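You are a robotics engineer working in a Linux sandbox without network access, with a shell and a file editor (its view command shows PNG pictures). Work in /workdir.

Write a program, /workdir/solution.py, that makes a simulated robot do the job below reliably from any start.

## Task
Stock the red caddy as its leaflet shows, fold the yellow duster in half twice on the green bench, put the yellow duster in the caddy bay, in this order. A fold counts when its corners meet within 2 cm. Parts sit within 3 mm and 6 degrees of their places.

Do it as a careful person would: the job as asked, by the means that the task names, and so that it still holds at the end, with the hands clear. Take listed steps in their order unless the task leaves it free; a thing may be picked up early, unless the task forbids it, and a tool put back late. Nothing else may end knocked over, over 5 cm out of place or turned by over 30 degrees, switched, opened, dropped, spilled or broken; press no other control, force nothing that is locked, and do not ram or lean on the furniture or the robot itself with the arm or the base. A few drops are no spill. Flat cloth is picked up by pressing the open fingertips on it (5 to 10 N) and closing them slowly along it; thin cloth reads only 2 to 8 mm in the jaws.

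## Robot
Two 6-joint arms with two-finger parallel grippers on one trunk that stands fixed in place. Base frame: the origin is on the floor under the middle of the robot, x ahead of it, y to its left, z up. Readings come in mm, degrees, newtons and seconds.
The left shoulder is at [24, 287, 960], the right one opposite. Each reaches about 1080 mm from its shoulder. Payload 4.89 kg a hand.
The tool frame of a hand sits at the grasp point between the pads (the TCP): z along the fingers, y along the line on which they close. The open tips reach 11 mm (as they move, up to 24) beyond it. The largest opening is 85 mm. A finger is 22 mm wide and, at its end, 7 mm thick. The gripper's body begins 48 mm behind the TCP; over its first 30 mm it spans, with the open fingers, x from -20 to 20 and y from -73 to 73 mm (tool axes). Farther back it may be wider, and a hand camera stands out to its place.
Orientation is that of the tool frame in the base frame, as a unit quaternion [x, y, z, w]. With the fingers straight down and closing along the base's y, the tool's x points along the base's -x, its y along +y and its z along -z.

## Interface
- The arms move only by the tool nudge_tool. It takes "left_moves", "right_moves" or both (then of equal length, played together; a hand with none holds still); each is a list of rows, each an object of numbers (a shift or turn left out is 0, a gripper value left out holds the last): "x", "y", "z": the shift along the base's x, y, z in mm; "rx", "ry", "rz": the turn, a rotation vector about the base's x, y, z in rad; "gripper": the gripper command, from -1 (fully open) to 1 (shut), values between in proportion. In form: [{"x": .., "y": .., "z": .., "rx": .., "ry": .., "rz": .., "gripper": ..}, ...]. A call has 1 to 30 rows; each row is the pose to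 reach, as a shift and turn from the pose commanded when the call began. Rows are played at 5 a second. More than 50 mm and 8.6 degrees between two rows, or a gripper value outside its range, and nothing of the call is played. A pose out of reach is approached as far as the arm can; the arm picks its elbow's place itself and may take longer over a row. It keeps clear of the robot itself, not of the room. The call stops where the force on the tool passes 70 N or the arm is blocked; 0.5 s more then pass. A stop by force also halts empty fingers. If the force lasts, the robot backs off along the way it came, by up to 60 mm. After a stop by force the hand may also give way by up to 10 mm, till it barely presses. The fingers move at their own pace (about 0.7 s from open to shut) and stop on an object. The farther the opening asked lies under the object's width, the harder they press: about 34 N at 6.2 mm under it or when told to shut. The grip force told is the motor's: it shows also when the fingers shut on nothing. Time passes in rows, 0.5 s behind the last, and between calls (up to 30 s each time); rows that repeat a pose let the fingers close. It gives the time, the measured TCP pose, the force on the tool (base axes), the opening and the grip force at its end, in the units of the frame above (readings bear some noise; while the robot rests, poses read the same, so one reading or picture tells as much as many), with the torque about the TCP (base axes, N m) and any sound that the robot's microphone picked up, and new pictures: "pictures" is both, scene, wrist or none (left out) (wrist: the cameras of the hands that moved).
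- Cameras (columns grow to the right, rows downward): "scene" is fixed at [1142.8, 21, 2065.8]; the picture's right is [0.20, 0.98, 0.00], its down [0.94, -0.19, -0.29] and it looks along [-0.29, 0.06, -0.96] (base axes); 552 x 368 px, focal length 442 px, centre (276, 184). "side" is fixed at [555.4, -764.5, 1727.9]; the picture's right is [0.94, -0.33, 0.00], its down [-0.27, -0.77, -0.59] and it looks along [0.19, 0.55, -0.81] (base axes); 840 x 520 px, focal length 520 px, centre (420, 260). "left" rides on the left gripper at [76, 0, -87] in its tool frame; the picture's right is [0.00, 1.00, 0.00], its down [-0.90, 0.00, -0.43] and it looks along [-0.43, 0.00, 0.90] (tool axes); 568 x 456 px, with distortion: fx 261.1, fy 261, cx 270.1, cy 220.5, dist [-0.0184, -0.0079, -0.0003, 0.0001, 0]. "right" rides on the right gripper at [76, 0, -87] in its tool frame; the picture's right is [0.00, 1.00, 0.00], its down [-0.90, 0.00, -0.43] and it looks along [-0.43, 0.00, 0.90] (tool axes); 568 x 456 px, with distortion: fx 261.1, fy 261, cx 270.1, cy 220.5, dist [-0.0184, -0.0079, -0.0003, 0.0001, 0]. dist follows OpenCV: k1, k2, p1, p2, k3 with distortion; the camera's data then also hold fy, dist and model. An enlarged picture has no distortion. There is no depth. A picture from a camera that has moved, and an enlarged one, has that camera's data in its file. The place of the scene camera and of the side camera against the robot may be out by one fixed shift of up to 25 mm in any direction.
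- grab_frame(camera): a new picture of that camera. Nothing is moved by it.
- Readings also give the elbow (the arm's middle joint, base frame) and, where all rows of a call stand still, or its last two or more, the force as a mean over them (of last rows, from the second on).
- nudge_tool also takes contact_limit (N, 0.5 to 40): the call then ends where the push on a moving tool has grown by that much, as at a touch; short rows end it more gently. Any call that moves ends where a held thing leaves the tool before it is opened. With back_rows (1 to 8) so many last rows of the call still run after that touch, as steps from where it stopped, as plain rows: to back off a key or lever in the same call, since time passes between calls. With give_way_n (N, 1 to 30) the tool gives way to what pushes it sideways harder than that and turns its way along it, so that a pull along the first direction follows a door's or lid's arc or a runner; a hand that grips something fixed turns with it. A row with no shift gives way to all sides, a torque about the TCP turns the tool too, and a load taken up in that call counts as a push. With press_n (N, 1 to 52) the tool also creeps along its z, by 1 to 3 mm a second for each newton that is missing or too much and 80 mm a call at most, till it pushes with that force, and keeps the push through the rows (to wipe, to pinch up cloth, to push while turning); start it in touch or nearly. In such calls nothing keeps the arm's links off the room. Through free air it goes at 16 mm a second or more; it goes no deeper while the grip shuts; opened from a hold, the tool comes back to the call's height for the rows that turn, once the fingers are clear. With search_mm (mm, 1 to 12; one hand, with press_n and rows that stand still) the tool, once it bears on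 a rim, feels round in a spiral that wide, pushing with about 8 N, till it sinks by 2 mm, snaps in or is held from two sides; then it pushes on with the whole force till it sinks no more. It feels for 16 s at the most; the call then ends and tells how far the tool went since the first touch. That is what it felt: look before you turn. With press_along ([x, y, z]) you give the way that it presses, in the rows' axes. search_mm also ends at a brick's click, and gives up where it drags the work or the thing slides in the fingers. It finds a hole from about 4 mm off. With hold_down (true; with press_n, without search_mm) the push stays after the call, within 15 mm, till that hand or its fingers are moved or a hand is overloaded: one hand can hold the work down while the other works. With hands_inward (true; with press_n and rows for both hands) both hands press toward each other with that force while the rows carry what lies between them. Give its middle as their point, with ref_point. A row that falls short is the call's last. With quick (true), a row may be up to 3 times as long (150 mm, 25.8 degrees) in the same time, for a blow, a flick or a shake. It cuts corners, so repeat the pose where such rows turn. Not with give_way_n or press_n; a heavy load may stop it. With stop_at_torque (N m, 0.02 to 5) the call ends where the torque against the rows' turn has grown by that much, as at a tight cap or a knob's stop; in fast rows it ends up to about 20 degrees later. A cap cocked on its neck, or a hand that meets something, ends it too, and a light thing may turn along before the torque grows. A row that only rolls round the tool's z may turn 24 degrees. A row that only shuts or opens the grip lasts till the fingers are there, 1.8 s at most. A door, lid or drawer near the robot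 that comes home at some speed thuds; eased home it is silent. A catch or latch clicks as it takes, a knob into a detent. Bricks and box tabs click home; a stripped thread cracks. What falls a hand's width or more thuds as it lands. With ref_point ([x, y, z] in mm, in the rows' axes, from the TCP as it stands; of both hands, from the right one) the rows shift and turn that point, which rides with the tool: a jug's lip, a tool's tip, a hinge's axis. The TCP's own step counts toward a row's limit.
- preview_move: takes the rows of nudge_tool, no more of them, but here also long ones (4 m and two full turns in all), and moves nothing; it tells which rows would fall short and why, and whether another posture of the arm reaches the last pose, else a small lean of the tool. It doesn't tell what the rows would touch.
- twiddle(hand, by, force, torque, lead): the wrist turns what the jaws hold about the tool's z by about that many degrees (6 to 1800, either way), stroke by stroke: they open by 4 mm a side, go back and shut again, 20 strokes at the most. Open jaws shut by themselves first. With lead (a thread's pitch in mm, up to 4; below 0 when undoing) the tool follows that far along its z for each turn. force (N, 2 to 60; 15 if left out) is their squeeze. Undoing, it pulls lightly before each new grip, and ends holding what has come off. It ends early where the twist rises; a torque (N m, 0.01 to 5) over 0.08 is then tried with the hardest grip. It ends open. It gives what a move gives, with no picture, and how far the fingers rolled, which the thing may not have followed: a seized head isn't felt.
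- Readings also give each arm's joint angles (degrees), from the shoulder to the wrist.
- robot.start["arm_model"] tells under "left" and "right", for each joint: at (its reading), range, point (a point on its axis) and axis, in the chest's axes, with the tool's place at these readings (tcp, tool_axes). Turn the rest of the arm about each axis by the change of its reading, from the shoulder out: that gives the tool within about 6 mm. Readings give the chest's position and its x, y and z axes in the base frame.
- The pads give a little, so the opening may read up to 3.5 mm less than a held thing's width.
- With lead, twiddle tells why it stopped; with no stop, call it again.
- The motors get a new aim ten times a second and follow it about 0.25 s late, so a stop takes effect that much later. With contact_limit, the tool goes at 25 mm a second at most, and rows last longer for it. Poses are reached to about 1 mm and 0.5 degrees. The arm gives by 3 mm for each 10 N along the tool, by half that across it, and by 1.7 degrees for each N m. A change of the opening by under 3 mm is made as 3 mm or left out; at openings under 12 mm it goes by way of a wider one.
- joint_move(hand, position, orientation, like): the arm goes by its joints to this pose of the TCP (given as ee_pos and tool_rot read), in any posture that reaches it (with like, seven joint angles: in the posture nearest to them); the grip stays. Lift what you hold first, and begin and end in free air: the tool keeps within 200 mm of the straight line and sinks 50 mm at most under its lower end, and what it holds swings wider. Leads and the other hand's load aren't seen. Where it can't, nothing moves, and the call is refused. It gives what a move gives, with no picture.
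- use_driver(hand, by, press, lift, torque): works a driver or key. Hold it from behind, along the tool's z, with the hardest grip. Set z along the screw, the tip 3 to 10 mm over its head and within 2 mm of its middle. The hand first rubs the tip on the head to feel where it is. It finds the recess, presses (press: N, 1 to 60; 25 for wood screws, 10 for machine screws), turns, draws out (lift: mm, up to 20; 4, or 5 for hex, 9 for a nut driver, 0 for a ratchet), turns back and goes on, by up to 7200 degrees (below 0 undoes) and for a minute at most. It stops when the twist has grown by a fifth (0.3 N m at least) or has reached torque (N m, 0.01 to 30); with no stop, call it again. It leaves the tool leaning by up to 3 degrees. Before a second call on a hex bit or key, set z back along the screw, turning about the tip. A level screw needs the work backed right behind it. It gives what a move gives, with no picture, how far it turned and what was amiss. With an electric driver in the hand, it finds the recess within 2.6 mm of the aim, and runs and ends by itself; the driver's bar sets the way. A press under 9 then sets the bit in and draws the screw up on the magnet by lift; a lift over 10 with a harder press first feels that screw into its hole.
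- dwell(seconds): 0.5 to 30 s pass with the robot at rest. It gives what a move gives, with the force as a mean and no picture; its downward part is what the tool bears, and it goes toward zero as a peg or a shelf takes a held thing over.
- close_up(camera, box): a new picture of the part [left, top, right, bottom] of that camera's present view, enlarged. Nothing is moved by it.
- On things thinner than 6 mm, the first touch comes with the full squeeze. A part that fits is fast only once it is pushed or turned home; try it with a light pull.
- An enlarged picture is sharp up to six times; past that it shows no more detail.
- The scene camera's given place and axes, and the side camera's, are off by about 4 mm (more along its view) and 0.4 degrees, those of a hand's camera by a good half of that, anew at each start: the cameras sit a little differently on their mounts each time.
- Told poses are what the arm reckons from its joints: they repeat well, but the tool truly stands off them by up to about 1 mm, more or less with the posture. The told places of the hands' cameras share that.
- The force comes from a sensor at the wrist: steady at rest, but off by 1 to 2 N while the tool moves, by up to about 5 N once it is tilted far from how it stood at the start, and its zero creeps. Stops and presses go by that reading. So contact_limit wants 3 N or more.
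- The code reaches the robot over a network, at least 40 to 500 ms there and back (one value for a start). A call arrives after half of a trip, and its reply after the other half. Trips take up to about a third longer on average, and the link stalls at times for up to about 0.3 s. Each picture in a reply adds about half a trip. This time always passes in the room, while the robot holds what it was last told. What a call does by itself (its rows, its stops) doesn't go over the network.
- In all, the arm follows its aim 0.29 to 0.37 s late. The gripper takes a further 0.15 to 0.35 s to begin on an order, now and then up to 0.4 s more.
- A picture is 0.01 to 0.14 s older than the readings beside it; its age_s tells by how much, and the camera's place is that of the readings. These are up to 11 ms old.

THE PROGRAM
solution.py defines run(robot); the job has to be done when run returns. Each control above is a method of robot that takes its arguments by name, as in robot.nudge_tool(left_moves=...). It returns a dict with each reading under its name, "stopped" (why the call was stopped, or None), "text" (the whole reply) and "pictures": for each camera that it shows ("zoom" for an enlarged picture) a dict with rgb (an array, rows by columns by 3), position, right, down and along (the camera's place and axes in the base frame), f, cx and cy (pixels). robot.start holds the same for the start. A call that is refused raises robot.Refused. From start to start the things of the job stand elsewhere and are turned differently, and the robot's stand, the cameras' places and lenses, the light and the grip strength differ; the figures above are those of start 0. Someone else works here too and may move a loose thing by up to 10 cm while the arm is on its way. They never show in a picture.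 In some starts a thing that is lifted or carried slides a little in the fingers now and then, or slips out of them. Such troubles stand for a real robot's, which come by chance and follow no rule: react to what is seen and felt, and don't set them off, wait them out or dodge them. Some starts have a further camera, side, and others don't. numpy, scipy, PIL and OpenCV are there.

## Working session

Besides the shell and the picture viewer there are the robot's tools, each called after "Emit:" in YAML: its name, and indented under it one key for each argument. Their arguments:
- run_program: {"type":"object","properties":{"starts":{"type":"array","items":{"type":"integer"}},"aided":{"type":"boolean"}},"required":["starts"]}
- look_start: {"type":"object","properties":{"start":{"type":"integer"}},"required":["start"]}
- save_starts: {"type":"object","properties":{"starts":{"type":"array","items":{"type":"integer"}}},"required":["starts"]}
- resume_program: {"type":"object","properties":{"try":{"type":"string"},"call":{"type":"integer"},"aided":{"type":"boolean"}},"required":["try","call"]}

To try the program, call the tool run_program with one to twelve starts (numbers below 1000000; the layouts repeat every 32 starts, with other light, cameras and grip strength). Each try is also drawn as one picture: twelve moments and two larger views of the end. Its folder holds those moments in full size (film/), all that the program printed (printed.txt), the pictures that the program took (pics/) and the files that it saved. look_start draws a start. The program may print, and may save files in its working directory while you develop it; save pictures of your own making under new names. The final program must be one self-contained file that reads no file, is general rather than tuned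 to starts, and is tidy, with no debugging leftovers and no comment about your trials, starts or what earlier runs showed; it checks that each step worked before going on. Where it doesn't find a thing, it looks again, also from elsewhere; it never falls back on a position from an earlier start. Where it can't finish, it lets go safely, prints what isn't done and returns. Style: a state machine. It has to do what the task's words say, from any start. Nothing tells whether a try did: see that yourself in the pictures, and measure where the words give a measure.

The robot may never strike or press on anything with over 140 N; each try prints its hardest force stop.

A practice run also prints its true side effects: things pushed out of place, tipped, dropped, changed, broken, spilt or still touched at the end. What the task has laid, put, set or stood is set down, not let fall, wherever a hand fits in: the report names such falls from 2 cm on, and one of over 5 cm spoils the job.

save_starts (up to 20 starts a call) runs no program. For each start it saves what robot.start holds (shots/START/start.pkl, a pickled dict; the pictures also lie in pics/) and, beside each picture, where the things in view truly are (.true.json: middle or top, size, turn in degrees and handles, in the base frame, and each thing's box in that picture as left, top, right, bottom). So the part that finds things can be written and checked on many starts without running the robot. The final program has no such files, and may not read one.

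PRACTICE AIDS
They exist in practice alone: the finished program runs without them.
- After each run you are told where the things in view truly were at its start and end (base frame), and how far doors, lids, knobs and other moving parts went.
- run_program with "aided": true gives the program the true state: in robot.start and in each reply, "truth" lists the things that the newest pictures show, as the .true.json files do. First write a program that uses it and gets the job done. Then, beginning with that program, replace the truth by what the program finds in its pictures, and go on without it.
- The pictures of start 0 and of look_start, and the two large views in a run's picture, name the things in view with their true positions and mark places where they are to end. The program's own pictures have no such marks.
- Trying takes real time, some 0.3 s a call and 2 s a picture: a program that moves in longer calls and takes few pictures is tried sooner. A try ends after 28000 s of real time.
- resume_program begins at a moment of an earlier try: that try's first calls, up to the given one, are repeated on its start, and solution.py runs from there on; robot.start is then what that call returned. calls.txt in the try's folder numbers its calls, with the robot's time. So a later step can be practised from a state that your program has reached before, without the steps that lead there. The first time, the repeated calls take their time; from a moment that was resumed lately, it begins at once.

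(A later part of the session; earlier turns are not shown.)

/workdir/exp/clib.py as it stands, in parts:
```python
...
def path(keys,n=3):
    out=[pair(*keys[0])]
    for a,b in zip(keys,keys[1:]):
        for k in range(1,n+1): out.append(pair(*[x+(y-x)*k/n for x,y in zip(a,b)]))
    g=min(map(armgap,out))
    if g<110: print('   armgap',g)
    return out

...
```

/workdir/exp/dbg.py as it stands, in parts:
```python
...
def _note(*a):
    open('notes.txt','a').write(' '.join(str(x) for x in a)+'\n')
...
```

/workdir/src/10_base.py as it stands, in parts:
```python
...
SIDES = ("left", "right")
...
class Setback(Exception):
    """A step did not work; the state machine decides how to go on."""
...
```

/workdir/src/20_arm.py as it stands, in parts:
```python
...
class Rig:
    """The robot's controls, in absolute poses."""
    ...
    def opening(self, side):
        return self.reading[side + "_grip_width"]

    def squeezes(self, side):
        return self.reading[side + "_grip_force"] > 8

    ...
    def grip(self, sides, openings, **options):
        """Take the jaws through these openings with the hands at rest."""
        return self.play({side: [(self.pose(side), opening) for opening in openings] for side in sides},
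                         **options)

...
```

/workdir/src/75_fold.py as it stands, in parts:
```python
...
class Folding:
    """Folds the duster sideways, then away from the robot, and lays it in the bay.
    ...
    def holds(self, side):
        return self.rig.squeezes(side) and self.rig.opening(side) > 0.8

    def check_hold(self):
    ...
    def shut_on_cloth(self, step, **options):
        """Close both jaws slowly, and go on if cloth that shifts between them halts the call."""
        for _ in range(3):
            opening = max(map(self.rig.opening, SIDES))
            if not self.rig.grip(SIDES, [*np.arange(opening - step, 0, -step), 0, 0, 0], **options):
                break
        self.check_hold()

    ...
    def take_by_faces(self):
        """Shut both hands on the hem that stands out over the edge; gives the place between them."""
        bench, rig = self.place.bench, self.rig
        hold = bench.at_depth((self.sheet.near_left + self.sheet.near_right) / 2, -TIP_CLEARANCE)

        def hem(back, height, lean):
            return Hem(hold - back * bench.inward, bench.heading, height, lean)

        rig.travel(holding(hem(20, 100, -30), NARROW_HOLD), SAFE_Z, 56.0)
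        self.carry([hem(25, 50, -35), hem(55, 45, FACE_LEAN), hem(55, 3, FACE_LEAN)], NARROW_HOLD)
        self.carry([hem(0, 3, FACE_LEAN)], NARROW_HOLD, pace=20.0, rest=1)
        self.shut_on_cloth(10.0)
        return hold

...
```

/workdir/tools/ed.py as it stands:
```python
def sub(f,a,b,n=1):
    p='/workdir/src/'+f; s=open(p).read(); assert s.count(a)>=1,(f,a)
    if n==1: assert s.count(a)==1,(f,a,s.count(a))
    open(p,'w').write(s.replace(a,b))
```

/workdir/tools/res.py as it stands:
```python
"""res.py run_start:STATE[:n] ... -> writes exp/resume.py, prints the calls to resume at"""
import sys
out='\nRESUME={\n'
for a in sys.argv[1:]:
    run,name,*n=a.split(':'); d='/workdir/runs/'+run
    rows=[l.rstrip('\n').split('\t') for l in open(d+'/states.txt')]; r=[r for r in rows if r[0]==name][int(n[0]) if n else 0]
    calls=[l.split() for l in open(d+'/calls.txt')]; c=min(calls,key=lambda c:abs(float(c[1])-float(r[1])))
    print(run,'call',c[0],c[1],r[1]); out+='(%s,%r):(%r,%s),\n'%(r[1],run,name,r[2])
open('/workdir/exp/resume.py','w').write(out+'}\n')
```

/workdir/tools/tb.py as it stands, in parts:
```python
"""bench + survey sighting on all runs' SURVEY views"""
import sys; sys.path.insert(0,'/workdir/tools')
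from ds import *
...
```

Emit:
resume_program:
  try: "046_start45"
  call: 197
  aided: true

```text
start 45: the program ran to its end; ended at 1159 s after 213 calls; force stops 0; side effects: none; picture: runs/048_start45/film.png
truly, at the start (base frame, mm): oil dropper middle [657.0, -283.0, 791.0], turned -70.0 degrees; thread locker middle [637.0, 39.0, 775.0], turned 67.0 degrees; grease pot middle [649.0, -44.0, 767.0], turned -12.0 degrees; sealant stick middle [734.0, -420.0, 777.0], turned -27.0 degrees; leak tester middle [727.0, 25.0, 787.0], turned 44.0 degrees; graphite puffer middle [621.0, 144.0, 778.0], turned -22.0 degrees; yellow duster middle [802.0, 275.0, 742.0], its own corners [[630.0, 374.0, 741.0], [684.0, 121.0, 741.0], [975.0, 160.0, 741.0], [916.0, 449.0, 741.0]], 94% lying open; green bench top [946.0, 110.0, 740.0], turned -90.0 degrees; caddy bay top [823.0, -190.0, 744.0], turned -90.0 degrees; red caddy middle [856.0, -190.0, 753.0], turned -90.0 degrees
truly, at the end (base frame, mm): oil dropper middle [964.0, -66.0, 795.0], turned 90.0 degrees; thread locker middle [966.0, -110.0, 779.0], turned -54.0 degrees; grease pot middle [966.0, -160.0, 771.0], turned -162.0 degrees; sealant stick middle [965.0, -213.0, 781.0], turned -114.0 degrees; leak tester middle [964.0, -263.0, 791.0], turned 55.0 degrees; graphite puffer middle [965.0, -315.0, 782.0], turned 161.0 degrees; yellow duster middle [835.0, -197.0, 758.0], its own corners [[765.0, -128.0, 746.0], [764.0, -122.0, 755.0], [883.0, -171.0, 747.0], [766.0, -128.0, 745.0]], 27% lying open; green bench top [946.0, 110.0, 740.0], turned -90.0 degrees; caddy bay top [824.0, -190.0, 744.0], turned -90.0 degrees
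PINCH_CORNERS: the left hand does not hold the duster
PINCH_CORNERS: the left hand does not hold the duster
PINCH_CORNERS: the right hand does not hold the duster
STOW: the right hand does not hold the duster
STOW: the left hand does not hold the duster
INSPECT_BAY: the duster is not in the bay
INSPECT_BAY: the duster is not in the bay
INSPECT_BAY: the duster is not in the bay
Not done: the duster is not in the bay.
```

```bash
cd /workdir; cut -c1-230 runs/048_start45/notes.txt | grep -v "    corner" | head -70
```

```text
resumed (553.0, '046_start45') SEARCH_BENCH 553.0
 584  25s 6 SEARCH_BENCH graph
    label graphite puffer -0.49
 612  20s 9 SEARCH_NEARBY graph err [-0.1  0.9 -0.5] tilt 90 axis [0.98, -0.2, -0.0]
 628   9s 10 HOVER graph err [-0.2  0.2 -0.5] tilt 90 axis [0.98, -0.2, 0.0] left (66, 30.400000000000002, 21.0, 20.0) score -1.5
 637   9s 10 GRASP graph err [-0.2  0.2 -0.5] tilt 90 axis [0.98, -0.2, 0.0] w 28.8 off [ 32.3 301.3  -9.8] F [0.8, 0.3, 0.7]
 646   7s 10 CARRY graph err [-0.2  0.2 -0.5] tilt 90 axis [0.98, -0.2, 0.0] w 28.8 off [-0.4  0.1 29.6] F [2.6, -1.7, -1.8]
 649   4s 10 LOWER graph err [-0.2  0.2 -0.5] tilt 90 axis [0.98, -0.2, 0.0] w 28.8 off [0.1 0.3 0.1] F [2.9, -2.1, -0.3]
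 653   4s 10 RELEASE graph err [ -28.6 -315.8   26.8] tilt 90 axis [0.0, 0.0, 1.0]
 665   8s 11 HOVER graph err [ 0.4  0.1 -0.2] tilt 0 axis [0.0, 0.0, 1.0] right (30, 58, 6.0, 20.0) score 13.1
 676   7s 12 GRASP graph err [ 0.4  0.1 -0.2] tilt 0 axis [0.0, 0.0, 1.0] w 28.8 off [-181.9  196.8   -0.4] F [-0.4, -0.5, 1.7]
 685   7s 12 CARRY graph err [ 0.4  0.1 -0.2] tilt 0 axis [0.0, 0.0, 1.0] w 28.8 off [-0.2  0.2 55.3] F [0.2, 1.3, 1.0]
 689   3s 12 LOWER graph err [ 0.4  0.1 -0.2] tilt 0 axis [0.0, 0.0, 1.0] w 28.8 off [-0.   0.1 -0.4] F [0.2, 1.1, 2.6]
 693   3s 13 RELEASE graph err [ 0.6  0.2 -0.2] tilt 0 axis [0.0, 0.0, 1.0]
 704   7s 14 INSPECT_RACK 
 719  10s 18 SEARCH_DUSTER 633,375 687,125 976,163 917,450 hd 11.5 292 x 274 fill 1.02 || 630,374,1 684,121,1 975,160,1 916,449,1 top 30 | 296 294 | 259 295 406 402
  !! Setback the left hand does not hold the duster
 737  21s 20 PINCH_CORNERS 
 741   6s 20 DROP_CLOTH 
 749   5s 21 MEASURE_DUSTER 629,380 695,116 963,157 905,449 hd 12.0 278 x 285 fill 1.05 || 626,380,1 688,113,2 962,155,1 905,447,1 top 18 | 287 277 | 274 298 404 398
  !! Setback the left hand does not hold the duster
 775  38s 23 PINCH_CORNERS 
 779   8s 23 DROP_CLOTH 
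 787   6s 24 MEASURE_DUSTER 629,389 697,110 959,158 901,448 hd 11.9 273 x 292 fill 1.05 || 625,391,1 690,107,3 959,155,1 901,447,1 top 14 | 282 273 | 291 298 409 400
  !! Setback the right hand does not hold the duster
 814  45s 26 PINCH_CORNERS 
 818   8s 26 DROP_CLOTH 
 827   5s 27 MEASURE_DUSTER 618,385 690,107 944,147 896,438 hd 11.0 270 x 291 fill 1.06 || 614,386,1 685,102,1 943,143,1 895,437,1 top 16 | 286 261 | 293 298 409 395
 854  42s 29 PINCH_CORNERS 
 881  53s 33 FOLD_SIDEWAYS 
 891   6s 34 MEASURE_DUSTER 606,182 621,45 917,87 896,217 hd 7.6 296 x 134 fill 1.04 || 900,206,7 608,184,1 602,173,2 895,216,1 top 30 | 13 13 | 293 296 300 289
 904  14s 34 ALIGN 
 908   3s 35 MEASURE_DUSTER 584,196 583,54 881,62 882,188 hd -0.1 298 x 134 fill 1.08 || 877,183,7 585,200,0 580,183,0 875,193,1 top 30 | 12 18 | 293 295 297 290
 908   0s 35 ALIGN 
    faces [2.4, 2.4]
 942  59s 37 FOLD_AWAY 
 949   5s 38 MEASURE_DUSTER 627,213 621,46 758,43 765,202 hd -2.6 138 x 163 fill 1.08 || 760,193,2 761,195,17 758,171,25 760,191,1 top 25 | 2 25 | 15 31 32 17
 963  26s 38 ALIGN 
 967   3s 39 MEASURE_DUSTER 594,198 587,62 755,60 750,197 hd -0.6 162 x 136 fill 1.09 || 605,198,2 596,193,22 617,189,20 599,191,1 top 24 | 9 21 | 22 26 23 21
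 980  14s 39 ALIGN 
 984   3s 40 MEASURE_DUSTER 585,195 578,61 745,59 743,196 hd -0.6 163 x 136 fill 1.09 || 596,196,2 586,191,21 609,188,20 591,190,1 top 23 | 8 23 | 22 26 24 21
 984   0s 40 ALIGN 
  !! Setback the right hand does not hold the duster
1007  32s 40 STOW 
1011   6s 40 DROP_CLOTH 
1019   5s 41 MEASURE_DUSTER 582,194 576,60 744,59 741,195 hd -0.1 163 x 135 fill 1.10 || 588,193,4 583,191,14 606,188,19 589,189,1 top 20 | 5 24 | 11 25 24 14
1032  14s 41 ALIGN 
1036   3s 42 MEASURE_DUSTER 584,193 578,58 746,58 743,195 hd -0.1 164 x 136 fill 1.10 || 590,192,4 585,190,14 609,187,19 591,189,1 top 20 | 4 25 | 11 26 25 14
1036   0s 42 ALIGN 
  !! Setback the left hand does not hold the duster
1054  19s 42 STOW 
1059   7s 42 DROP_CLOTH 
1067   5s 43 MEASURE_DUSTER 581,194 581,60 743,58 741,194 hd -0.0 161 x 135 fill 1.13 || 586,190,1 583,191,14 607,187,20 590,189,1 top 20 | 4 25 | 13 26 28 15
1067   0s 43 ALIGN 
    faces [3.2, 3.2]
1100  63s 43 STOW 
  !! Setback the duster is not in the bay
1108   4s 44 INSPECT_BAY 581,194 581,60 743,58 741,194 hd -0.0 161 x 135 fill 1.13 || 765,-128,6 764,-122,15 883,-171,7 766,-128,5 top 50 | 1 129 | 11 125 126 12
1122   8s 47 SEARCH_DUSTER 767,-121 763,-265 916,-238 922,-149 hd -1.2 154 x 117 fill 1.35 || 765,-128,6 764,-122,15 883,-171,7 766,-128,5 top 50 | 1 129 | 11 125 126 12
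  !! Setback the duster is not in the bay
1124   2s 48 INSPECT_BAY 767,-121 763,-265 916,-238 922,-149 hd -1.2 154 x 117 fill 1.35 || 765,-128,6 764,-122,15 883,-171,7 766,-128,5 top 50 | 1 129 | 11 125 126 12
1137   9s 51 SEARCH_DUSTER 768,-120 763,-266 918,-237 938,-164 hd -4.1 163 x 109 fill 1.36 || 765,-128,6 764,-122,15 883,-171,7 766,-128,5 top 50 | 1 129 | 11 125 126 12
  !! Setback the duster is not in the bay
1140   2s 52 INSPECT_BAY 768,-120 763,-266 918,-237 938,-164 hd -4.1 163 x 109 fill 1.36 || 765,-128,6 764,-122,15 883,-171,7 766,-128,5 top 50 | 1 129 | 11 125 126 12
1153   9s 55 SEARCH_DUSTER 768,-121 763,-266 917,-237 926,-154 hd -1.7 156 x 115 fill 1.36 || 765,-128,6 764,-122,15 883,-171,7 766,-128,5 top 50 | 1 129 | 11 125 126 12
```

View /workdir/runs/048_start45/film.png

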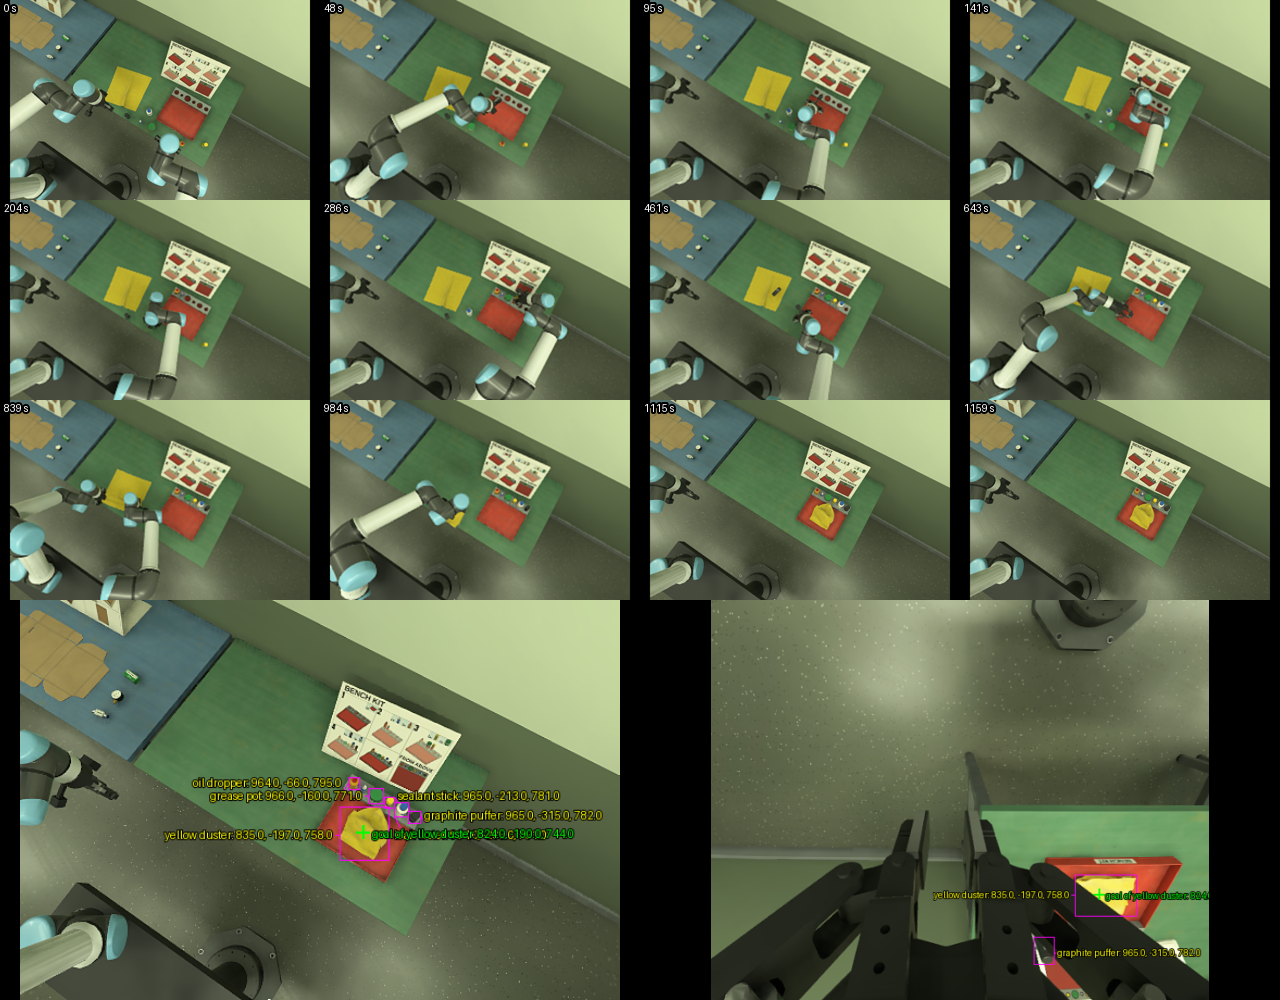

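```bash
cd /workdir; python3 tools/res.py 048_start45:PINCH_CORNERS:0; cat exp/stop.py; cat > exp/gl.py <<'EOF'

_g=Rig.grip
def _gl(self,sides,openings,**k):
    r=_g(self,sides,openings,**k)
    if len(sides)==2: _note('    grip',np.round(openings,1).tolist()[-4:],[(self.opening(s),self.reading[s+'_grip_force']) for s in SIDES],r)
    return r
Rig.grip=_gl
_ch=Folding.check_hold
def _chk(self):
    _note('    check',[(self.rig.opening(s),self.rig.reading[s+'_grip_force']) for s in SIDES])
    for s in SIDES:
        if self.rig.opening(s)<0.8: raise Setback('empty')
Folding.check_hold=_chk
EOF
./mk exp/resume.py exp/gl.py exp/dbg.py; head -3 runs/048_start45/calls.txt
```

```text
048_start45 call 256 719.0 719.0

def hook(S,stocking,folding,place):
    S[State.GRASP]=S[State.GRASP]._replace(most_visits=0); S[State.SEARCH_NEARBY]=S[State.SEARCH_NEARBY]._replace(most_visits=0)
1 3.2 s nudge_tool
2 3.4 s grab_frame
3 3.8 s grab_frame
```

Emit:
resume_program:
  try: "048_start45"
  call: 256
  aided: true

```text
start 45: the program ran to its end; ended at 973 s after 86 calls; force stops 0; side effects: none; picture: runs/049_start45/film.png
truly, at the start (base frame, mm): oil dropper middle [657.0, -283.0, 791.0], turned -70.0 degrees; thread locker middle [637.0, 39.0, 775.0], turned 67.0 degrees; grease pot middle [649.0, -44.0, 767.0], turned -12.0 degrees; sealant stick middle [734.0, -420.0, 777.0], turned -27.0 degrees; leak tester middle [727.0, 25.0, 787.0], turned 44.0 degrees; graphite puffer middle [621.0, 144.0, 778.0], turned -22.0 degrees; yellow duster middle [802.0, 275.0, 742.0], its own corners [[630.0, 374.0, 741.0], [684.0, 121.0, 741.0], [975.0, 160.0, 741.0], [916.0, 449.0, 741.0]], 94% lying open; green bench top [946.0, 110.0, 740.0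], turned -90.0 degrees; caddy bay top [823.0, -190.0, 744.0], turned -90.0 degrees; red caddy middle [856.0, -190.0, 753.0], turned -90.0 degrees
truly, at the end (base frame, mm): oil dropper middle [964.0, -66.0, 795.0], turned 90.0 degrees; thread locker middle [966.0, -110.0, 779.0], turned -54.0 degrees; grease pot middle [966.0, -160.0, 771.0], turned -162.0 degrees; sealant stick middle [965.0, -213.0, 781.0], turned -114.0 degrees; leak tester middle [964.0, -263.0, 791.0], turned 55.0 degrees; graphite puffer middle [965.0, -315.0, 782.0], turned 158.0 degrees; yellow duster middle [831.0, -193.0, 748.0], its own corners [[762.0, -120.0, 746.0], [760.0, -120.0, 752.0], [762.0, -125.0, 753.0], [761.0, -123.0, 745.0]], 27% lying open; green bench top [946.0, 110.0, 740.0], turned -90.0 degrees; caddy bay top [824.0, -190.0, 744.0], turned -90.0 degrees
PINCH_CORNERS: empty
The job is done.
```

```bash
cd /workdir; cut -c1-200 runs/049_start45/notes.txt | grep -v "    corner" | head -70
```

```text
resumed (719.0, '048_start45') PINCH_CORNERS 718.1
    grip [42.0, 42.0, 42.0, 42.0] [(42.0, 0.0), (43.3, 0.4)] None
    grip [2.8, 0.0, 0.0, 0.0] [(0.0, 23.3), (2.8, 11.7)] None
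    check [(0.0, 23.3), (2.8, 11.7)]
  !! Setback empty
 738  24s 3 PINCH_CORNERS 
    grip [20, 40, 40, 40] [(40.5, 0.0), (40.7, 0.0)] None
 743   6s 3 DROP_CLOTH 
 752   5s 4 MEASURE_DUSTER 637,385 693,117 964,153 917,443 hd 10.1 279 x 284 fill 1.04 || 634,384,1 686,116,3 964,149,1 916,443,1 top 21 | 288 280 | 273 298 405 400
    grip [42.0, 42.0, 42.0, 42.0] [(41.6, 0.0), (40.7, 0.6)] None
    grip [1.1, 0.0, 0.0, 0.0] [(4.1, 6.9), (4.3, 4.8)] None
    check [(4.1, 6.9), (4.3, 4.8)]
 778  32s 6 PINCH_CORNERS 
    check [(2.8, 3.6), (2.4, 29.1)]
    check [(2.8, 3.5), (2.4, 28.9)]
    check [(2.8, 3.8), (2.4, 28.9)]
    check [(2.8, 3.4), (2.4, 28.3)]
    grip [20, 30, 40, 40] [(40.0, 0.0), (40.5, 0.0)] None
 807  48s 10 FOLD_SIDEWAYS 
 816   5s 11 MEASURE_DUSTER 614,199 624,60 927,91 907,232 hd 6.1 299 x 141 fill 1.04 || 907,226,4 615,193,9 612,199,2 906,231,1 top 20 | 6 10 | 294 296 296 294
 831  14s 11 ALIGN 
 835   3s 12 MEASURE_DUSTER 586,208 580,67 884,67 881,213 hd 0.1 300 x 143 fill 1.04 || 879,212,2 585,202,7 583,208,2 880,210,1 top 18 | 2 8 | 294 297 296 295
 835   0s 12 ALIGN 
    grip [6.4, 0.0, 0.0, 0.0] [(2.4, 29.2), (2.4, 28.6)] None
    check [(2.4, 29.2), (2.4, 28.6)]
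    faces [2.4, 2.4]
    check [(2.4, 29.1), (2.4, 28.7)]
    check [(2.4, 29.0), (2.4, 28.8)]
    grip [12, 20, 30, 30] [(29.5, 0.0), (29.5, 0.1)] None
 874  60s 14 FOLD_AWAY 
 882   5s 15 MEASURE_DUSTER 628,213 631,62 780,71 773,219 hd 2.5 147 x 149 fill 1.06 || 770,213,2 771,217,7 766,214,9 770,210,1 top 17 | 3 6 | 6 10 8 9
 897  21s 15 ALIGN 
 902   3s 16 MEASURE_DUSTER 587,210 586,64 737,61 734,211 hd 0.0 149 x 148 fill 1.05 || 589,206,2 586,207,7 587,202,9 593,207,1 top 13 | 4 5 | 6 11 8 9
 914  11s 16 ALIGN 
 918   3s 17 MEASURE_DUSTER 584,209 583,65 735,61 732,211 hd 0.0 150 x 147 fill 1.05 || 586,206,2 583,207,7 585,201,9 590,206,1 top 14 | 4 7 | 6 11 9 9
 918   0s 17 ALIGN 
    grip [6.8, 0.0, 0.0, 0.0] [(4.1, 29.3), (6.4, 10.8)] None
    check [(4.1, 29.3), (6.4, 10.8)]
    faces [4.1, 6.4]
    check [(4.1, 29.0), (4.3, 28.7)]
    grip [12, 20, 20] [(20.0, 0.1), (19.6, 0.1)] None
 958  73s 17 STOW 
 966   5s 18 INSPECT_BAY 584,209 583,65 735,61 732,211 hd 0.0 150 x 147 fill 1.05 || 762,-120,6 760,-120,12 762,-125,13 761,-123,5 top 21 | 3 5 | 6 8 9 8
```

```bash
cd /workdir; cat > /tmp/e.py <<'EOF'
import sys; sys.path.insert(0,'/workdir/tools')
from ed import sub
sub('75_fold.py','''        return self.rig.squeezes(side) and self.rig.opening(side) > 0.8
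''','''        return 0.8 < self.rig.opening(side) < 15
''')
sub('75_fold.py','''        """Close both jaws slowly, and go on if cloth that shifts between them halts the call."""
        for _ in range(3):
            opening = max(map(self.rig.opening, SIDES))
            if not self.rig.grip(SIDES, [*np.arange(opening - step, 0, -step), 0, 0, 0], **options):
''','''        """Close both jaws in even steps, and go on if cloth that shifts between them halts the call."""
        for _ in range(3):
            opening = max(map(self.rig.opening, SIDES))
            if not self.rig.grip(SIDES, [*np.linspace(opening, 0, int(opening / step) + 1)[1:], 0, 0], **options):
''')
sub('75_fold.py','self.shut_on_cloth(10.0)','self.shut_on_cloth(9.0)')
EOF
python3 /tmp/e.py; awk 'length>120' src/*.py; cat > exp/gl.py <<'EOF'

_g=Rig.grip
def _gl(self,sides,openings,**k):
    r=_g(self,sides,openings,**k)
    if len(sides)==2 and openings[-1]==0: _note('    grip',np.round(openings,1).tolist()[-4:],[(self.opening(s),self.reading[s+'_grip_force']) for s in SIDES],r)
    return r
Rig.grip=_gl
_ch=Folding.check_hold
def _chk(self):
    _note('    check',[(self.rig.opening(s),self.rig.reading[s+'_grip_force']) for s in SIDES]); _ch(self)
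Folding.check_hold=_chk
EOF
./mk exp/gl.py exp/dbg.py
```

```text
(no output)
```

Emit:
run_program:
  starts: [77,78,79,80,81,82,83,84,85,69]
  aided: true

```text
start 77: the program ran to its end; ended at 820 s after 267 calls; force stops 0; side effects: none; picture: runs/050_start77/film.png
truly, at the start (base frame, mm): oil dropper middle [657.0, -283.0, 791.0], turned -70.0 degrees; thread locker middle [637.0, 39.0, 775.0], turned 67.0 degrees; grease pot middle [649.0, -44.0, 767.0], turned -12.0 degrees; sealant stick middle [734.0, -420.0, 777.0], turned -27.0 degrees; leak tester middle [727.0, 25.0, 787.0], turned 44.0 degrees; graphite puffer middle [621.0, 144.0, 778.0], turned -22.0 degrees; yellow duster middle [802.0, 275.0, 742.0], its own corners [[630.0, 374.0, 741.0], [684.0, 121.0, 741.0], [975.0, 160.0, 741.0], [916.0, 449.0, 741.0]], 94% lying open; green bench top [946.0, 110.0, 740.0], turned -90.0 degrees; caddy bay top [823.0, -190.0, 744.0], turned -90.0 degrees
truly, at the end (base frame, mm): oil dropper middle [965.0, -66.0, 795.0], turned 128.0 degrees; thread locker middle [966.0, -111.0, 779.0], turned -53.0 degrees; grease pot middle [966.0, -161.0, 771.0], turned -160.0 degrees; sealant stick middle [965.0, -212.0, 781.0], turned -114.0 degrees; leak tester middle [965.0, -263.0, 791.0], turned 59.0 degrees; graphite puffer middle [965.0, -315.0, 782.0], turned 2.0 degrees; yellow duster middle [827.0, -194.0, 752.0], its own corners [[766.0, -123.0, 746.0], [763.0, -117.0, 748.0], [759.0, -123.0, 750.0], [768.0, -124.0, 745.0]], 26% lying open; green bench top [946.0, 110.0, 740.0], turned -90.0 degrees; caddy bay top [824.0, -190.0, 744.0], turned -90.0 degrees
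LOWER: the oil dropper did not go down to its place
LOWER: the oil dropper did not go down to its place
The job is done.

start 78: the program ran to its end; ended at 464 s after 194 calls; force stops 0; side effects: none; picture: runs/050_start78/film.png
truly, at the start (base frame, mm): oil dropper middle [674.0, -344.0, 791.0], turned 83.0 degrees; thread locker middle [741.0, -106.0, 775.0], turned 18.0 degrees; grease pot middle [651.0, -148.0, 767.0], turned -54.0 degrees; sealant stick middle [650.0, -474.0, 777.0], turned 10.0 degrees; leak tester middle [644.0, -62.0, 787.0], turned 3.0 degrees; graphite puffer middle [658.0, -237.0, 778.0], turned -10.0 degrees; yellow duster middle [802.0, 143.0, 742.0], its own corners [[636.0, 252.0, 741.0], [675.0, -4.0, 741.0], [968.0, 18.0, 741.0], [926.0, 311.0, 741.0]], 94% lying open; green bench top [946.0, 10.0, 740.0], turned -90.0 degrees; caddy bay top [824.0, -290.0, 744.0], turned -90.0 degrees; red caddy middle [856.0, -290.0, 753.0], turned -90.0 degrees
truly, at the end (base frame, mm): oil dropper middle [965.0, -167.0, 795.0], turned -101.0 degrees; thread locker middle [965.0, -211.0, 779.0], turned -86.0 degrees; grease pot middle [965.0, -261.0, 771.0], turned -134.0 degrees; sealant stick middle [964.0, -312.0, 781.0], turned 146.0 degrees; leak tester middle [965.0, -363.0, 791.0], turned -141.0 degrees; graphite puffer middle [965.0, -416.0, 782.0], turned -121.0 degrees; yellow duster middle [827.0, -247.0, 750.0], its own corners [[762.0, -174.0, 747.0], [762.0, -174.0, 748.0], [761.0, -178.0, 750.0], [763.0, -177.0, 745.0]], 26% lying open; green bench top [946.0, 10.0, 740.0], turned -90.0 degrees; caddy bay top [824.0, -290.0, 744.0], turned -90.0 degrees
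The job is done.

start 79: the program ran to its end; ended at 511 s after 214 calls; force stops 0; side effects: none; picture: runs/050_start79/film.png
truly, at the start (base frame, mm): oil dropper middle [788.0, -295.0, 791.0], turned -60.0 degrees; thread locker middle [680.0, -20.0, 775.0], turned 92.0 degrees; grease pot middle [658.0, -105.0, 767.0], turned -87.0 degrees; sealant stick middle [648.0, -222.0, 777.0], turned 81.0 degrees; leak tester middle [798.0, 153.0, 787.0], turned -89.0 degrees; graphite puffer middle [658.0, -291.0, 778.0], turned 92.0 degrees; yellow duster middle [818.0, 354.0, 742.0], its own corners [[657.0, 470.0, 741.0], [685.0, 213.0, 741.0], [979.0, 221.0, 741.0], [949.0, 516.0, 741.0]], 93% lying open; green bench top [946.0, 210.0, 740.0], turned -90.0 degrees; caddy bay top [823.0, -90.0, 744.0], turned -90.0 degrees
truly, at the end (base frame, mm): oil dropper middle [966.0, 34.0, 795.0], turned 156.0 degrees; thread locker middle [965.0, -11.0, 779.0], turned -36.0 degrees; grease pot middle [965.0, -60.0, 771.0], turned 129.0 degrees; sealant stick middle [965.0, -113.0, 781.0], turned -23.0 degrees; leak tester middle [965.0, -163.0, 791.0], turned -49.0 degrees; graphite puffer middle [965.0, -214.0, 782.0], turned -12.0 degrees; yellow duster middle [827.0, -93.0, 750.0], its own corners [[757.0, -22.0, 746.0], [760.0, -19.0, 751.0], [759.0, -26.0, 752.0], [765.0, -24.0, 745.0]], 26% lying open; green bench top [946.0, 210.0, 740.0], turned -90.0 degrees; caddy bay top [823.0, -90.0, 744.0], turned -90.0 degrees
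LOWER: the leak tester did not go down to its place
The job is done.

start 80: the program ran to its end; ended at 563 s after 227 calls; force stops 0; side effects: none; picture: runs/050_start80/film.png
truly, at the start (base frame, mm): oil dropper middle [690.0, -379.0, 791.0], turned 33.0 degrees; thread locker middle [646.0, -37.0, 775.0], turned 175.0 degrees; grease pot middle [661.0, -140.0, 767.0], turned -97.0 degrees; sealant stick middle [678.0, -274.0, 777.0], turned -100.0 degrees; leak tester middle [663.0, 86.0, 787.0], turned -172.0 degrees; graphite puffer middle [733.0, 65.0, 778.0], turned 60.0 degrees; yellow duster middle [798.0, 338.0, 742.0], its own corners [[617.0, 422.0, 741.0], [694.0, 174.0, 741.0], [981.0, 239.0, 741.0], [896.0, 522.0, 741.0]], 94% lying open; green bench top [946.0, 160.0, 740.0], turned -90.0 degrees; caddy bay top [824.0, -140.0, 744.0], turned -90.0 degrees
truly, at the end (base frame, mm): oil dropper middle [964.0, -17.0, 795.0], turned -104.0 degrees; thread locker middle [965.0, -61.0, 779.0], turned 46.0 degrees; grease pot middle [965.0, -109.0, 771.0], turned 131.0 degrees; sealant stick middle [965.0, -163.0, 781.0], turned 164.0 degrees; leak tester middle [965.0, -213.0, 791.0], turned -165.0 degrees; graphite puffer middle [965.0, -265.0, 782.0], turned 92.0 degrees; yellow duster middle [828.0, -141.0, 750.0], its own corners [[761.0, -67.0, 747.0], [761.0, -69.0, 749.0], [760.0, -73.0, 751.0], [761.0, -70.0, 745.0]], 26% lying open; green bench top [946.0, 160.0, 740.0], turned -90.0 degrees; caddy bay top [824.0, -140.0, 744.0], turned -90.0 degrees
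CARRY: stopped in row 9 (right hand): the held thing left the tool; the commanded pose is now the measured one
The job is done.

start 81: the program ran to its end; ended at 464 s after 188 calls; force stops 0; side effects: none; picture: runs/050_start81/film.png
truly, at the start (base frame, mm): oil dropper middle [659.0, -267.0, 791.0], turned -29.0 degrees; thread locker middle [608.0, -193.0, 775.0], turned -134.0 degrees; grease pot middle [644.0, -132.0, 767.0], turned -1.0 degrees; sealant stick middle [655.0, -336.0, 777.0], turned -49.0 degrees; leak tester middle [630.0, 60.0, 787.0], turned -11.0 degrees; graphite puffer middle [741.0, 56.0, 778.0], turned -137.0 degrees; yellow duster middle [770.0, 298.0, 742.0], its own corners [[616.0, 424.0, 741.0], [628.0, 166.0, 741.0], [922.0, 156.0, 741.0], [911.0, 451.0, 741.0]], 94% lying open; green bench top [946.0, 160.0, 740.0], turned -90.0 degrees; caddy bay top [823.0, -140.0, 744.0], turned -90.0 degrees
truly, at the end (base frame, mm): oil dropper middle [964.0, -16.0, 795.0], turned 171.0 degrees; thread locker middle [965.0, -61.0, 779.0], turned 90.0 degrees; grease pot middle [965.0, -111.0, 771.0], turned -141.0 degrees; sealant stick middle [964.0, -163.0, 781.0], turned -137.0 degrees; leak tester middle [965.0, -213.0, 791.0], turned -162.0 degrees; graphite puffer middle [965.0, -264.0, 782.0], turned -105.0 degrees; yellow duster middle [824.0, -142.0, 750.0], its own corners [[758.0, -72.0, 747.0], [762.0, -67.0, 750.0], [759.0, -74.0, 752.0], [757.0, -73.0, 745.0]], 26% lying open; green bench top [946.0, 160.0, 740.0], turned -90.0 degrees; caddy bay top [823.0, -140.0, 744.0], turned -90.0 degrees
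The job is done.

start 82: the program ran to its end; ended at 493 s after 192 calls; force stops 0; side effects: none; picture: runs/050_start82/film.png
truly, at the start (base frame, mm): oil dropper middle [715.0, -417.0, 791.0], turned 84.0 degrees; thread locker middle [648.0, -13.0, 775.0], turned 138.0 degrees; grease pot middle [652.0, -202.0, 767.0], turned -77.0 degrees; sealant stick middle [779.0, -423.0, 777.0], turned 77.0 degrees; leak tester middle [816.0, 29.0, 787.0], turned -138.0 degrees; graphite puffer middle [636.0, -76.0, 778.0], turned -99.0 degrees; yellow duster middle [812.0, 276.0, 742.0], its own corners [[653.0, 395.0, 741.0], [676.0, 137.0, 741.0], [971.0, 141.0, 741.0], [946.0, 436.0, 741.0]], 94% lying open; green bench top [946.0, 110.0, 740.0], turned -90.0 degrees; caddy bay top [823.0, -190.0, 744.0], turned -90.0 degrees; red caddy middle [856.0, -190.0, 753.0], turned -90.0 degrees
truly, at the end (base frame, mm): oil dropper middle [966.0, -67.0, 795.0], turned -52.0 degrees; thread locker middle [965.0, -111.0, 779.0], turned 25.0 degrees; grease pot middle [964.0, -162.0, 771.0], turned 147.0 degrees; sealant stick middle [965.0, -214.0, 781.0], turned -12.0 degrees; leak tester middle [964.0, -263.0, 791.0], turned -122.0 degrees; graphite puffer middle [964.0, -316.0, 782.0], turned 135.0 degrees; yellow duster middle [828.0, -191.0, 749.0], its own corners [[761.0, -116.0, 747.0], [761.0, -119.0, 750.0], [759.0, -122.0, 751.0], [761.0, -118.0, 745.0]], 26% lying open; green bench top [946.0, 110.0, 740.0], turned -90.0 degrees; caddy bay top [823.0, -190.0, 744.0], turned -90.0 degrees
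The job is done.

start 83: the program ran to its end; ended at 733 s after 254 calls; force stops 0; side effects: caddy graphite on the floor; picture: runs/050_start83/film.png
truly, at the start (base frame, mm): oil dropper middle [697.0, -193.0, 791.0], turned -112.0 degrees; thread locker middle [747.0, 105.0, 775.0], turned 57.0 degrees; grease pot middle [734.0, -391.0, 767.0], turned 100.0 degrees; sealant stick middle [698.0, -127.0, 777.0], turned 109.0 degrees; leak tester middle [857.0, 99.0, 787.0], turned 91.0 degrees; graphite puffer middle [727.0, -79.0, 778.0], turned 12.0 degrees; yellow duster middle [884.0, 300.0, 742.0], its own corners [[702.0, 380.0, 741.0], [783.0, 134.0, 741.0], [1069.0, 204.0, 741.0], [978.0, 486.0, 741.0]], 94% lying open; green bench top [996.0, 160.0, 740.0], turned -90.0 degrees; caddy bay top [873.0, -140.0, 744.0], turned -90.0 degrees; red caddy middle [906.0, -140.0, 753.0], turned -90.0 degrees
truly, at the end (base frame, mm): oil dropper middle [1015.0, -16.0, 795.0], turned 120.0 degrees; thread locker middle [1015.0, -61.0, 779.0], turned 68.0 degrees; grease pot middle [1015.0, -111.0, 771.0], turned -20.0 degrees; sealant stick middle [1014.0, -163.0, 781.0], turned 141.0 degrees; leak tester middle [1015.0, -213.0, 791.0], turned 111.0 degrees; graphite puffer middle [946.0, -211.0, 15.0], turned -120.0 degrees; yellow duster middle [884.0, 300.0, 742.0], its own corners [[702.0, 380.0, 741.0], [783.0, 134.0, 741.0], [1069.0, 204.0, 741.0], [978.0, 486.0, 741.0]], 94% lying open; green bench top [996.0, 160.0, 740.0], turned -90.0 degrees; caddy bay top [873.0, -140.0, 744.0], turned -90.0 degrees
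CARRY: stopped in row 7 (right hand): the held thing left the tool; the commanded pose is now the measured one
SEARCH_BENCH: the graphite puffer is not to be seen
SEARCH_BENCH: the graphite puffer is not to be seen
SEARCH_BENCH: the graphite puffer is not to be seen
SEARCH_BENCH: the graphite puffer is not to be seen
SEARCH_BENCH: the graphite puffer is not to be seen
SEARCH_BENCH: the graphite puffer is not to be seen
SEARCH_BENCH: the graphite puffer is not to be seen
SEARCH_BENCH: the graphite puffer is not to be seen
SEARCH_BENCH: the graphite puffer is not to be seen
SEARCH_BENCH: the graphite puffer is not to be seen
SEARCH_BENCH: the graphite puffer is not to be seen
SEARCH_BENCH: the graphite puffer is not to be seen
Not done: the graphite puffer is not in its hole; the duster is not folded twice; the duster is not in the bay.

start 84: the program ran to its end; ended at 525 s after 192 calls; force stops 0; side effects: none; picture: runs/050_start84/film.png
truly, at the start (base frame, mm): oil dropper middle [678.0, -381.0, 791.0], turned 172.0 degrees; thread locker middle [740.0, -344.0, 775.0], turned -6.0 degrees; grease pot middle [653.0, -138.0, 767.0], turned -108.0 degrees; sealant stick middle [647.0, -225.0, 777.0], turned 154.0 degrees; leak tester middle [760.0, 67.0, 787.0], turned -20.0 degrees; graphite puffer middle [681.0, 4.0, 778.0], turned -5.0 degrees; yellow duster middle [859.0, 298.0, 742.0], its own corners [[696.0, 412.0, 741.0], [728.0, 155.0, 741.0], [1022.0, 168.0, 741.0], [988.0, 461.0, 741.0]], 94% lying open; green bench top [946.0, 160.0, 740.0], turned -90.0 degrees; caddy bay top [823.0, -140.0, 744.0], turned -90.0 degrees; red caddy middle [856.0, -140.0, 753.0], turned -90.0 degrees
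truly, at the end (base frame, mm): oil dropper middle [965.0, -16.0, 795.0], turned 36.0 degrees; thread locker middle [965.0, -61.0, 779.0], turned -103.0 degrees; grease pot middle [965.0, -110.0, 771.0], turned 108.0 degrees; sealant stick middle [966.0, -162.0, 781.0], turned 50.0 degrees; leak tester middle [966.0, -213.0, 791.0], turned -4.0 degrees; graphite puffer middle [965.0, -266.0, 782.0], turned -134.0 degrees; yellow duster middle [832.0, -147.0, 752.0], its own corners [[760.0, -71.0, 745.0], [760.0, -66.0, 748.0], [759.0, -73.0, 750.0], [840.0, -205.0, 745.0]], 27% lying open; green bench top [946.0, 160.0, 740.0], turned -90.0 degrees; caddy bay top [823.0, -140.0, 744.0], turned -90.0 degrees
The job is done.

start 85: the program ran to its end; ended at 558 s after 226 calls; force stops 0; side effects: none; picture: runs/050_start85/film.png
truly, at the start (base frame, mm): oil dropper middle [721.0, -518.0, 791.0], turned -170.0 degrees; thread locker middle [801.0, -98.0, 775.0], turned 139.0 degrees; grease pot middle [649.0, -299.0, 767.0], turned -77.0 degrees; sealant stick middle [788.0, -497.0, 777.0], turned -49.0 degrees; leak tester middle [683.0, -60.0, 787.0], turned 50.0 degrees; graphite puffer middle [644.0, -124.0, 778.0], turned 97.0 degrees; yellow duster middle [839.0, 143.0, 742.0], its own corners [[699.0, 284.0, 741.0], [685.0, 26.0, 741.0], [976.0, -13.0, 741.0], [994.0, 282.0, 741.0]], 93% lying open; green bench top [946.0, 10.0, 740.0], turned -90.0 degrees; caddy bay top [824.0, -290.0, 744.0], turned -90.0 degrees; red caddy middle [856.0, -290.0, 753.0], turned -90.0 degrees
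truly, at the end (base frame, mm): oil dropper middle [964.0, -167.0, 795.0], turned 6.0 degrees; thread locker middle [965.0, -211.0, 779.0], turned 18.0 degrees; grease pot middle [965.0, -261.0, 771.0], turned 154.0 degrees; sealant stick middle [965.0, -313.0, 781.0], turned -129.0 degrees; leak tester middle [966.0, -362.0, 791.0], turned -86.0 degrees; graphite puffer middle [965.0, -416.0, 782.0], turned -162.0 degrees; yellow duster middle [827.0, -247.0, 748.0], its own corners [[753.0, -175.0, 747.0], [758.0, -178.0, 751.0], [759.0, -181.0, 752.0], [752.0, -177.0, 745.0]], 27% lying open; green bench top [946.0, 10.0, 740.0], turned -90.0 degrees; caddy bay top [823.0, -290.0, 744.0], turned -90.0 degrees
CARRY: stopped in row 12 (right hand): the held thing left the tool; the commanded pose is now the measured one
The job is done.

start 69: the program ran to its end; ended at 489 s after 199 calls; force stops 0; side effects: none; picture: runs/050_start69/film.png
truly, at the start (base frame, mm): oil dropper middle [749.0, -392.0, 791.0], turned -178.0 degrees; thread locker middle [720.0, 49.0, 775.0], turned 45.0 degrees; grease pot middle [648.0, -108.0, 767.0], turned 66.0 degrees; sealant stick middle [665.0, -302.0, 777.0], turned 109.0 degrees; leak tester middle [657.0, 36.0, 787.0], turned -143.0 degrees; graphite puffer middle [830.0, 49.0, 778.0], turned 88.0 degrees; yellow duster middle [832.0, 316.0, 742.0], its own corners [[655.0, 407.0, 741.0], [721.0, 157.0, 741.0], [1011.0, 209.0, 741.0], [937.0, 495.0, 741.0]], 94% lying open; green bench top [946.0, 160.0, 740.0], turned -90.0 degrees; caddy bay top [823.0, -140.0, 744.0], turned -90.0 degrees
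truly, at the end (base frame, mm): oil dropper middle [966.0, -17.0, 795.0], turned 47.0 degrees; thread locker middle [966.0, -61.0, 779.0], turned -26.0 degrees; grease pot middle [965.0, -111.0, 771.0], turned -78.0 degrees; sealant stick middle [965.0, -163.0, 781.0], turned 13.0 degrees; leak tester middle [966.0, -213.0, 791.0], turned 73.0 degrees; graphite puffer middle [966.0, -266.0, 782.0], turned 120.0 degrees; yellow duster middle [830.0, -140.0, 748.0], its own corners [[759.0, -68.0, 747.0], [758.0, -71.0, 752.0], [757.0, -74.0, 753.0], [759.0, -69.0, 745.0]], 27% lying open; green bench top [946.0, 160.0, 740.0], turned -90.0 degrees; caddy bay top [823.0, -140.0, 744.0], turned -90.0 degrees
The job is done.
```

```bash
cd /workdir; python3 tools/cl.py 050; python3 tools/sum.py 050 | cut -c1-420; for d in runs/050_*; do echo $d $(grep "    grip" $d/notes.txt | sed 's/.*\] \[/[/'); done
```

```text
 69 F1 1,-7 5,-7 a a | F2 0,1 -3,3 -5,3 <9> a a a | c3 -13 | END 0,1 -1,-2 -2,-5 <10>
 77 !! the oil dropper did not go down to its  !! the oil dropper did not go down to its  F1 0,-7 4,-8 a a | F2 1,0 7,-2 2,0 <9> a a a | c3 -15 | END -2,1 -5,7 -9,1 <10>
 78 F1 1,-7 6,-7 a a | F2 1,2 2,-3 -1,-3 <8> a a a | c3 -14 | END -1,3 -1,3 -2,-1 <5>
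 79 !! the leak tester did not go down to its  F1 1,-7 4,-9 a a | F2 1,0 5,-5 0,-5 <9> a a a | c3 -16 | END -8,2 -5,5 -6,-2 <9>
 80 !! stopped in row 9 (right hand): the held F1 0,-7 5,-9 a a | F2 2,1 0,-1 -3,-1 <9> a a a | c3 -14 | END 0,3 0,1 -1,-3 <7>
 81 F1 0,-8 5,-10 a a | F2 -1,2 7,-4 -2,0 <11> a a a | c3 -15 | END 1,1 5,6 2,-1 <9>
 82 F1 1,-8 5,-7 a a | F2 0,1 -2,1 -5,0 <9> a a a | c3 -14 | END 0,2 0,-1 -2,-4 <7>
 83 !! stopped in row 7 (right hand): the held !! the graphite puffer is not to be seen !! the graphite puffer is not to be seen !! the graphite puffer is not to be seen !! the graphite puffer is not to be seen !! the graphite puffer is not to be seen !! the graphite puffer is not to be seen !! the graphite puffer is not to be seen !! the graphite puffer is not to be seen !! the graphite puffer is not to be seen !! the graphite puffer is not to be seen !! the graphite puffer is not to be seen !! the graphite puffer is not to be seen
 84 F1 0,-8 5,-9 a a | F2 -1,2 4,-3 -2,-2 <8> a a a | c3 -15 | END -80,134 -80,139 -81,132 <160>
 85 !! stopped in row 12 (right hand): the hel F1 3,-9 5,-7 a a | F2 1,-1 -3,-4 -5,-5 <10> a a a | c3 -14 | END 1,2 6,-1 7,-4 <11>
050_start69 F1<8 10> a a F2<9> a a a END<10>
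050_start77 search[    stop 119.7 ['press] !! the oil dropper did not go down to its place NEAR(oil d err [-0.3 0. -0.2] tilt 0 axis [0.0, 0.0, ) search[    stop 210.1 ['press] !! the oil dropper did not go down to its place NEAR(oil d err [-0. -0.2 -0.2] tilt 0 axis [0.0, 0.0,) BENC(graph) NEAR(graph err [ 0.7 -1.4 0. ] tilt 0 axis [0.0, 0.0,) F1<7 10> a a F2<9> a a a END<10>
050_start78 F1<8 10> a a F2<8> a a a END<5>
050_start79 search[    stop 209.1 ['press] !! the leak tester did not go down to its place NEAR(leak err [ 0.1 -0.6 -0.2] tilt 0 axis [0.0, 0.0,) F1<8 11> a a F2<9> a a a END<9>
050_start80 !! r 9 (right hand): the held thing left the tool NEAR(greas err [ 0.9 -0.5 -1. ] tilt 89 axis [-0.93, ) F1<9 11> a a F2<9> a a a END<7>
050_start81 F1<9 12> a a F2<11> a a a END<9>
050_start82 F1<9 10> a a F2<9> a a a END<7>
050_start83 !! r 7 (right hand): the held thing left the tool NEAR(graph err [-218.8 131.9 763. ] tilt 90 axis [0.0) !! the graphite puffer is not to be seen BENC(graph) !! the graphite puffer is not to be seen BENC(graph) !! the graphite puffer is not to be seen BENC(graph) !! the graphite puffer is not to be seen BENC(graph) !! the graphite puffer is not to be seen BENC(graph) !! the graphite puffer is not to be se
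050_start84 F1<9 11> a a F2<8> a a a END<160>
050_start85 search[it sank and bears agai] !! r 12 (right hand): the held thing left the too NEAR(graph err [-0.2 1.1 -0.7] tilt 90 axis [0.73, -0) F1<10 10> a a F2<10> a a a END<11>
runs/050_start69 [(4.3, 5.2), (4.3, 4.3)] None [(2.9, 13.8), (2.9, 12.7)] None [(4.3, 20.9), (6.5, 7.0)] None
runs/050_start77 [(2.8, 10.1), (2.8, 7.2)] None [(2.5, 44.4), (2.5, 44.1)] None [(13.3, 43.6), (5.9, 8.9)] None
runs/050_start78 [(2.5, 41.4), (3.1, 6.9)] None [(2.5, 41.5), (2.5, 41.9)] None [(4.3, 27.1), (5.3, 28.0)] None
runs/050_start79 [(3.6, 6.9), (4.0, 4.8)] None [(2.4, 23.4), (2.4, 19.4)] None [(14.4, 16.7), (6.8, 6.5)] None
runs/050_start80 [(4.5, 5.0), (5.2, 5.4)] None [(2.8, 12.2), (2.8, 10.7)] None [(4.5, 30.8), (7.3, 8.3)] None
runs/050_start81 [(2.9, 11.4), (2.9, 7.3)] None [(2.5, 31.8), (2.5, 31.8)] None [(4.4, 28.3), (4.8, 31.1)] None
runs/050_start82 [(3.9, 5.8), (2.5, 29.2)] None [(2.5, 36.8), (2.5, 16.6)] None [(4.5, 28.3), (5.3, 30.5)] None
runs/050_start83
runs/050_start84 [(2.8, 11.3), (2.8, 6.3)] None [(2.4, 24.2), (2.8, 11.7)] None [(13.2, 32.1), (5.6, 24.0)] None
runs/050_start85 [(5.5, 5.4), (4.8, 6.7)] None [(2.9, 29.8), (2.9, 15.4)] None [(6.0, 3.7), (6.0, 18.3)] None
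```

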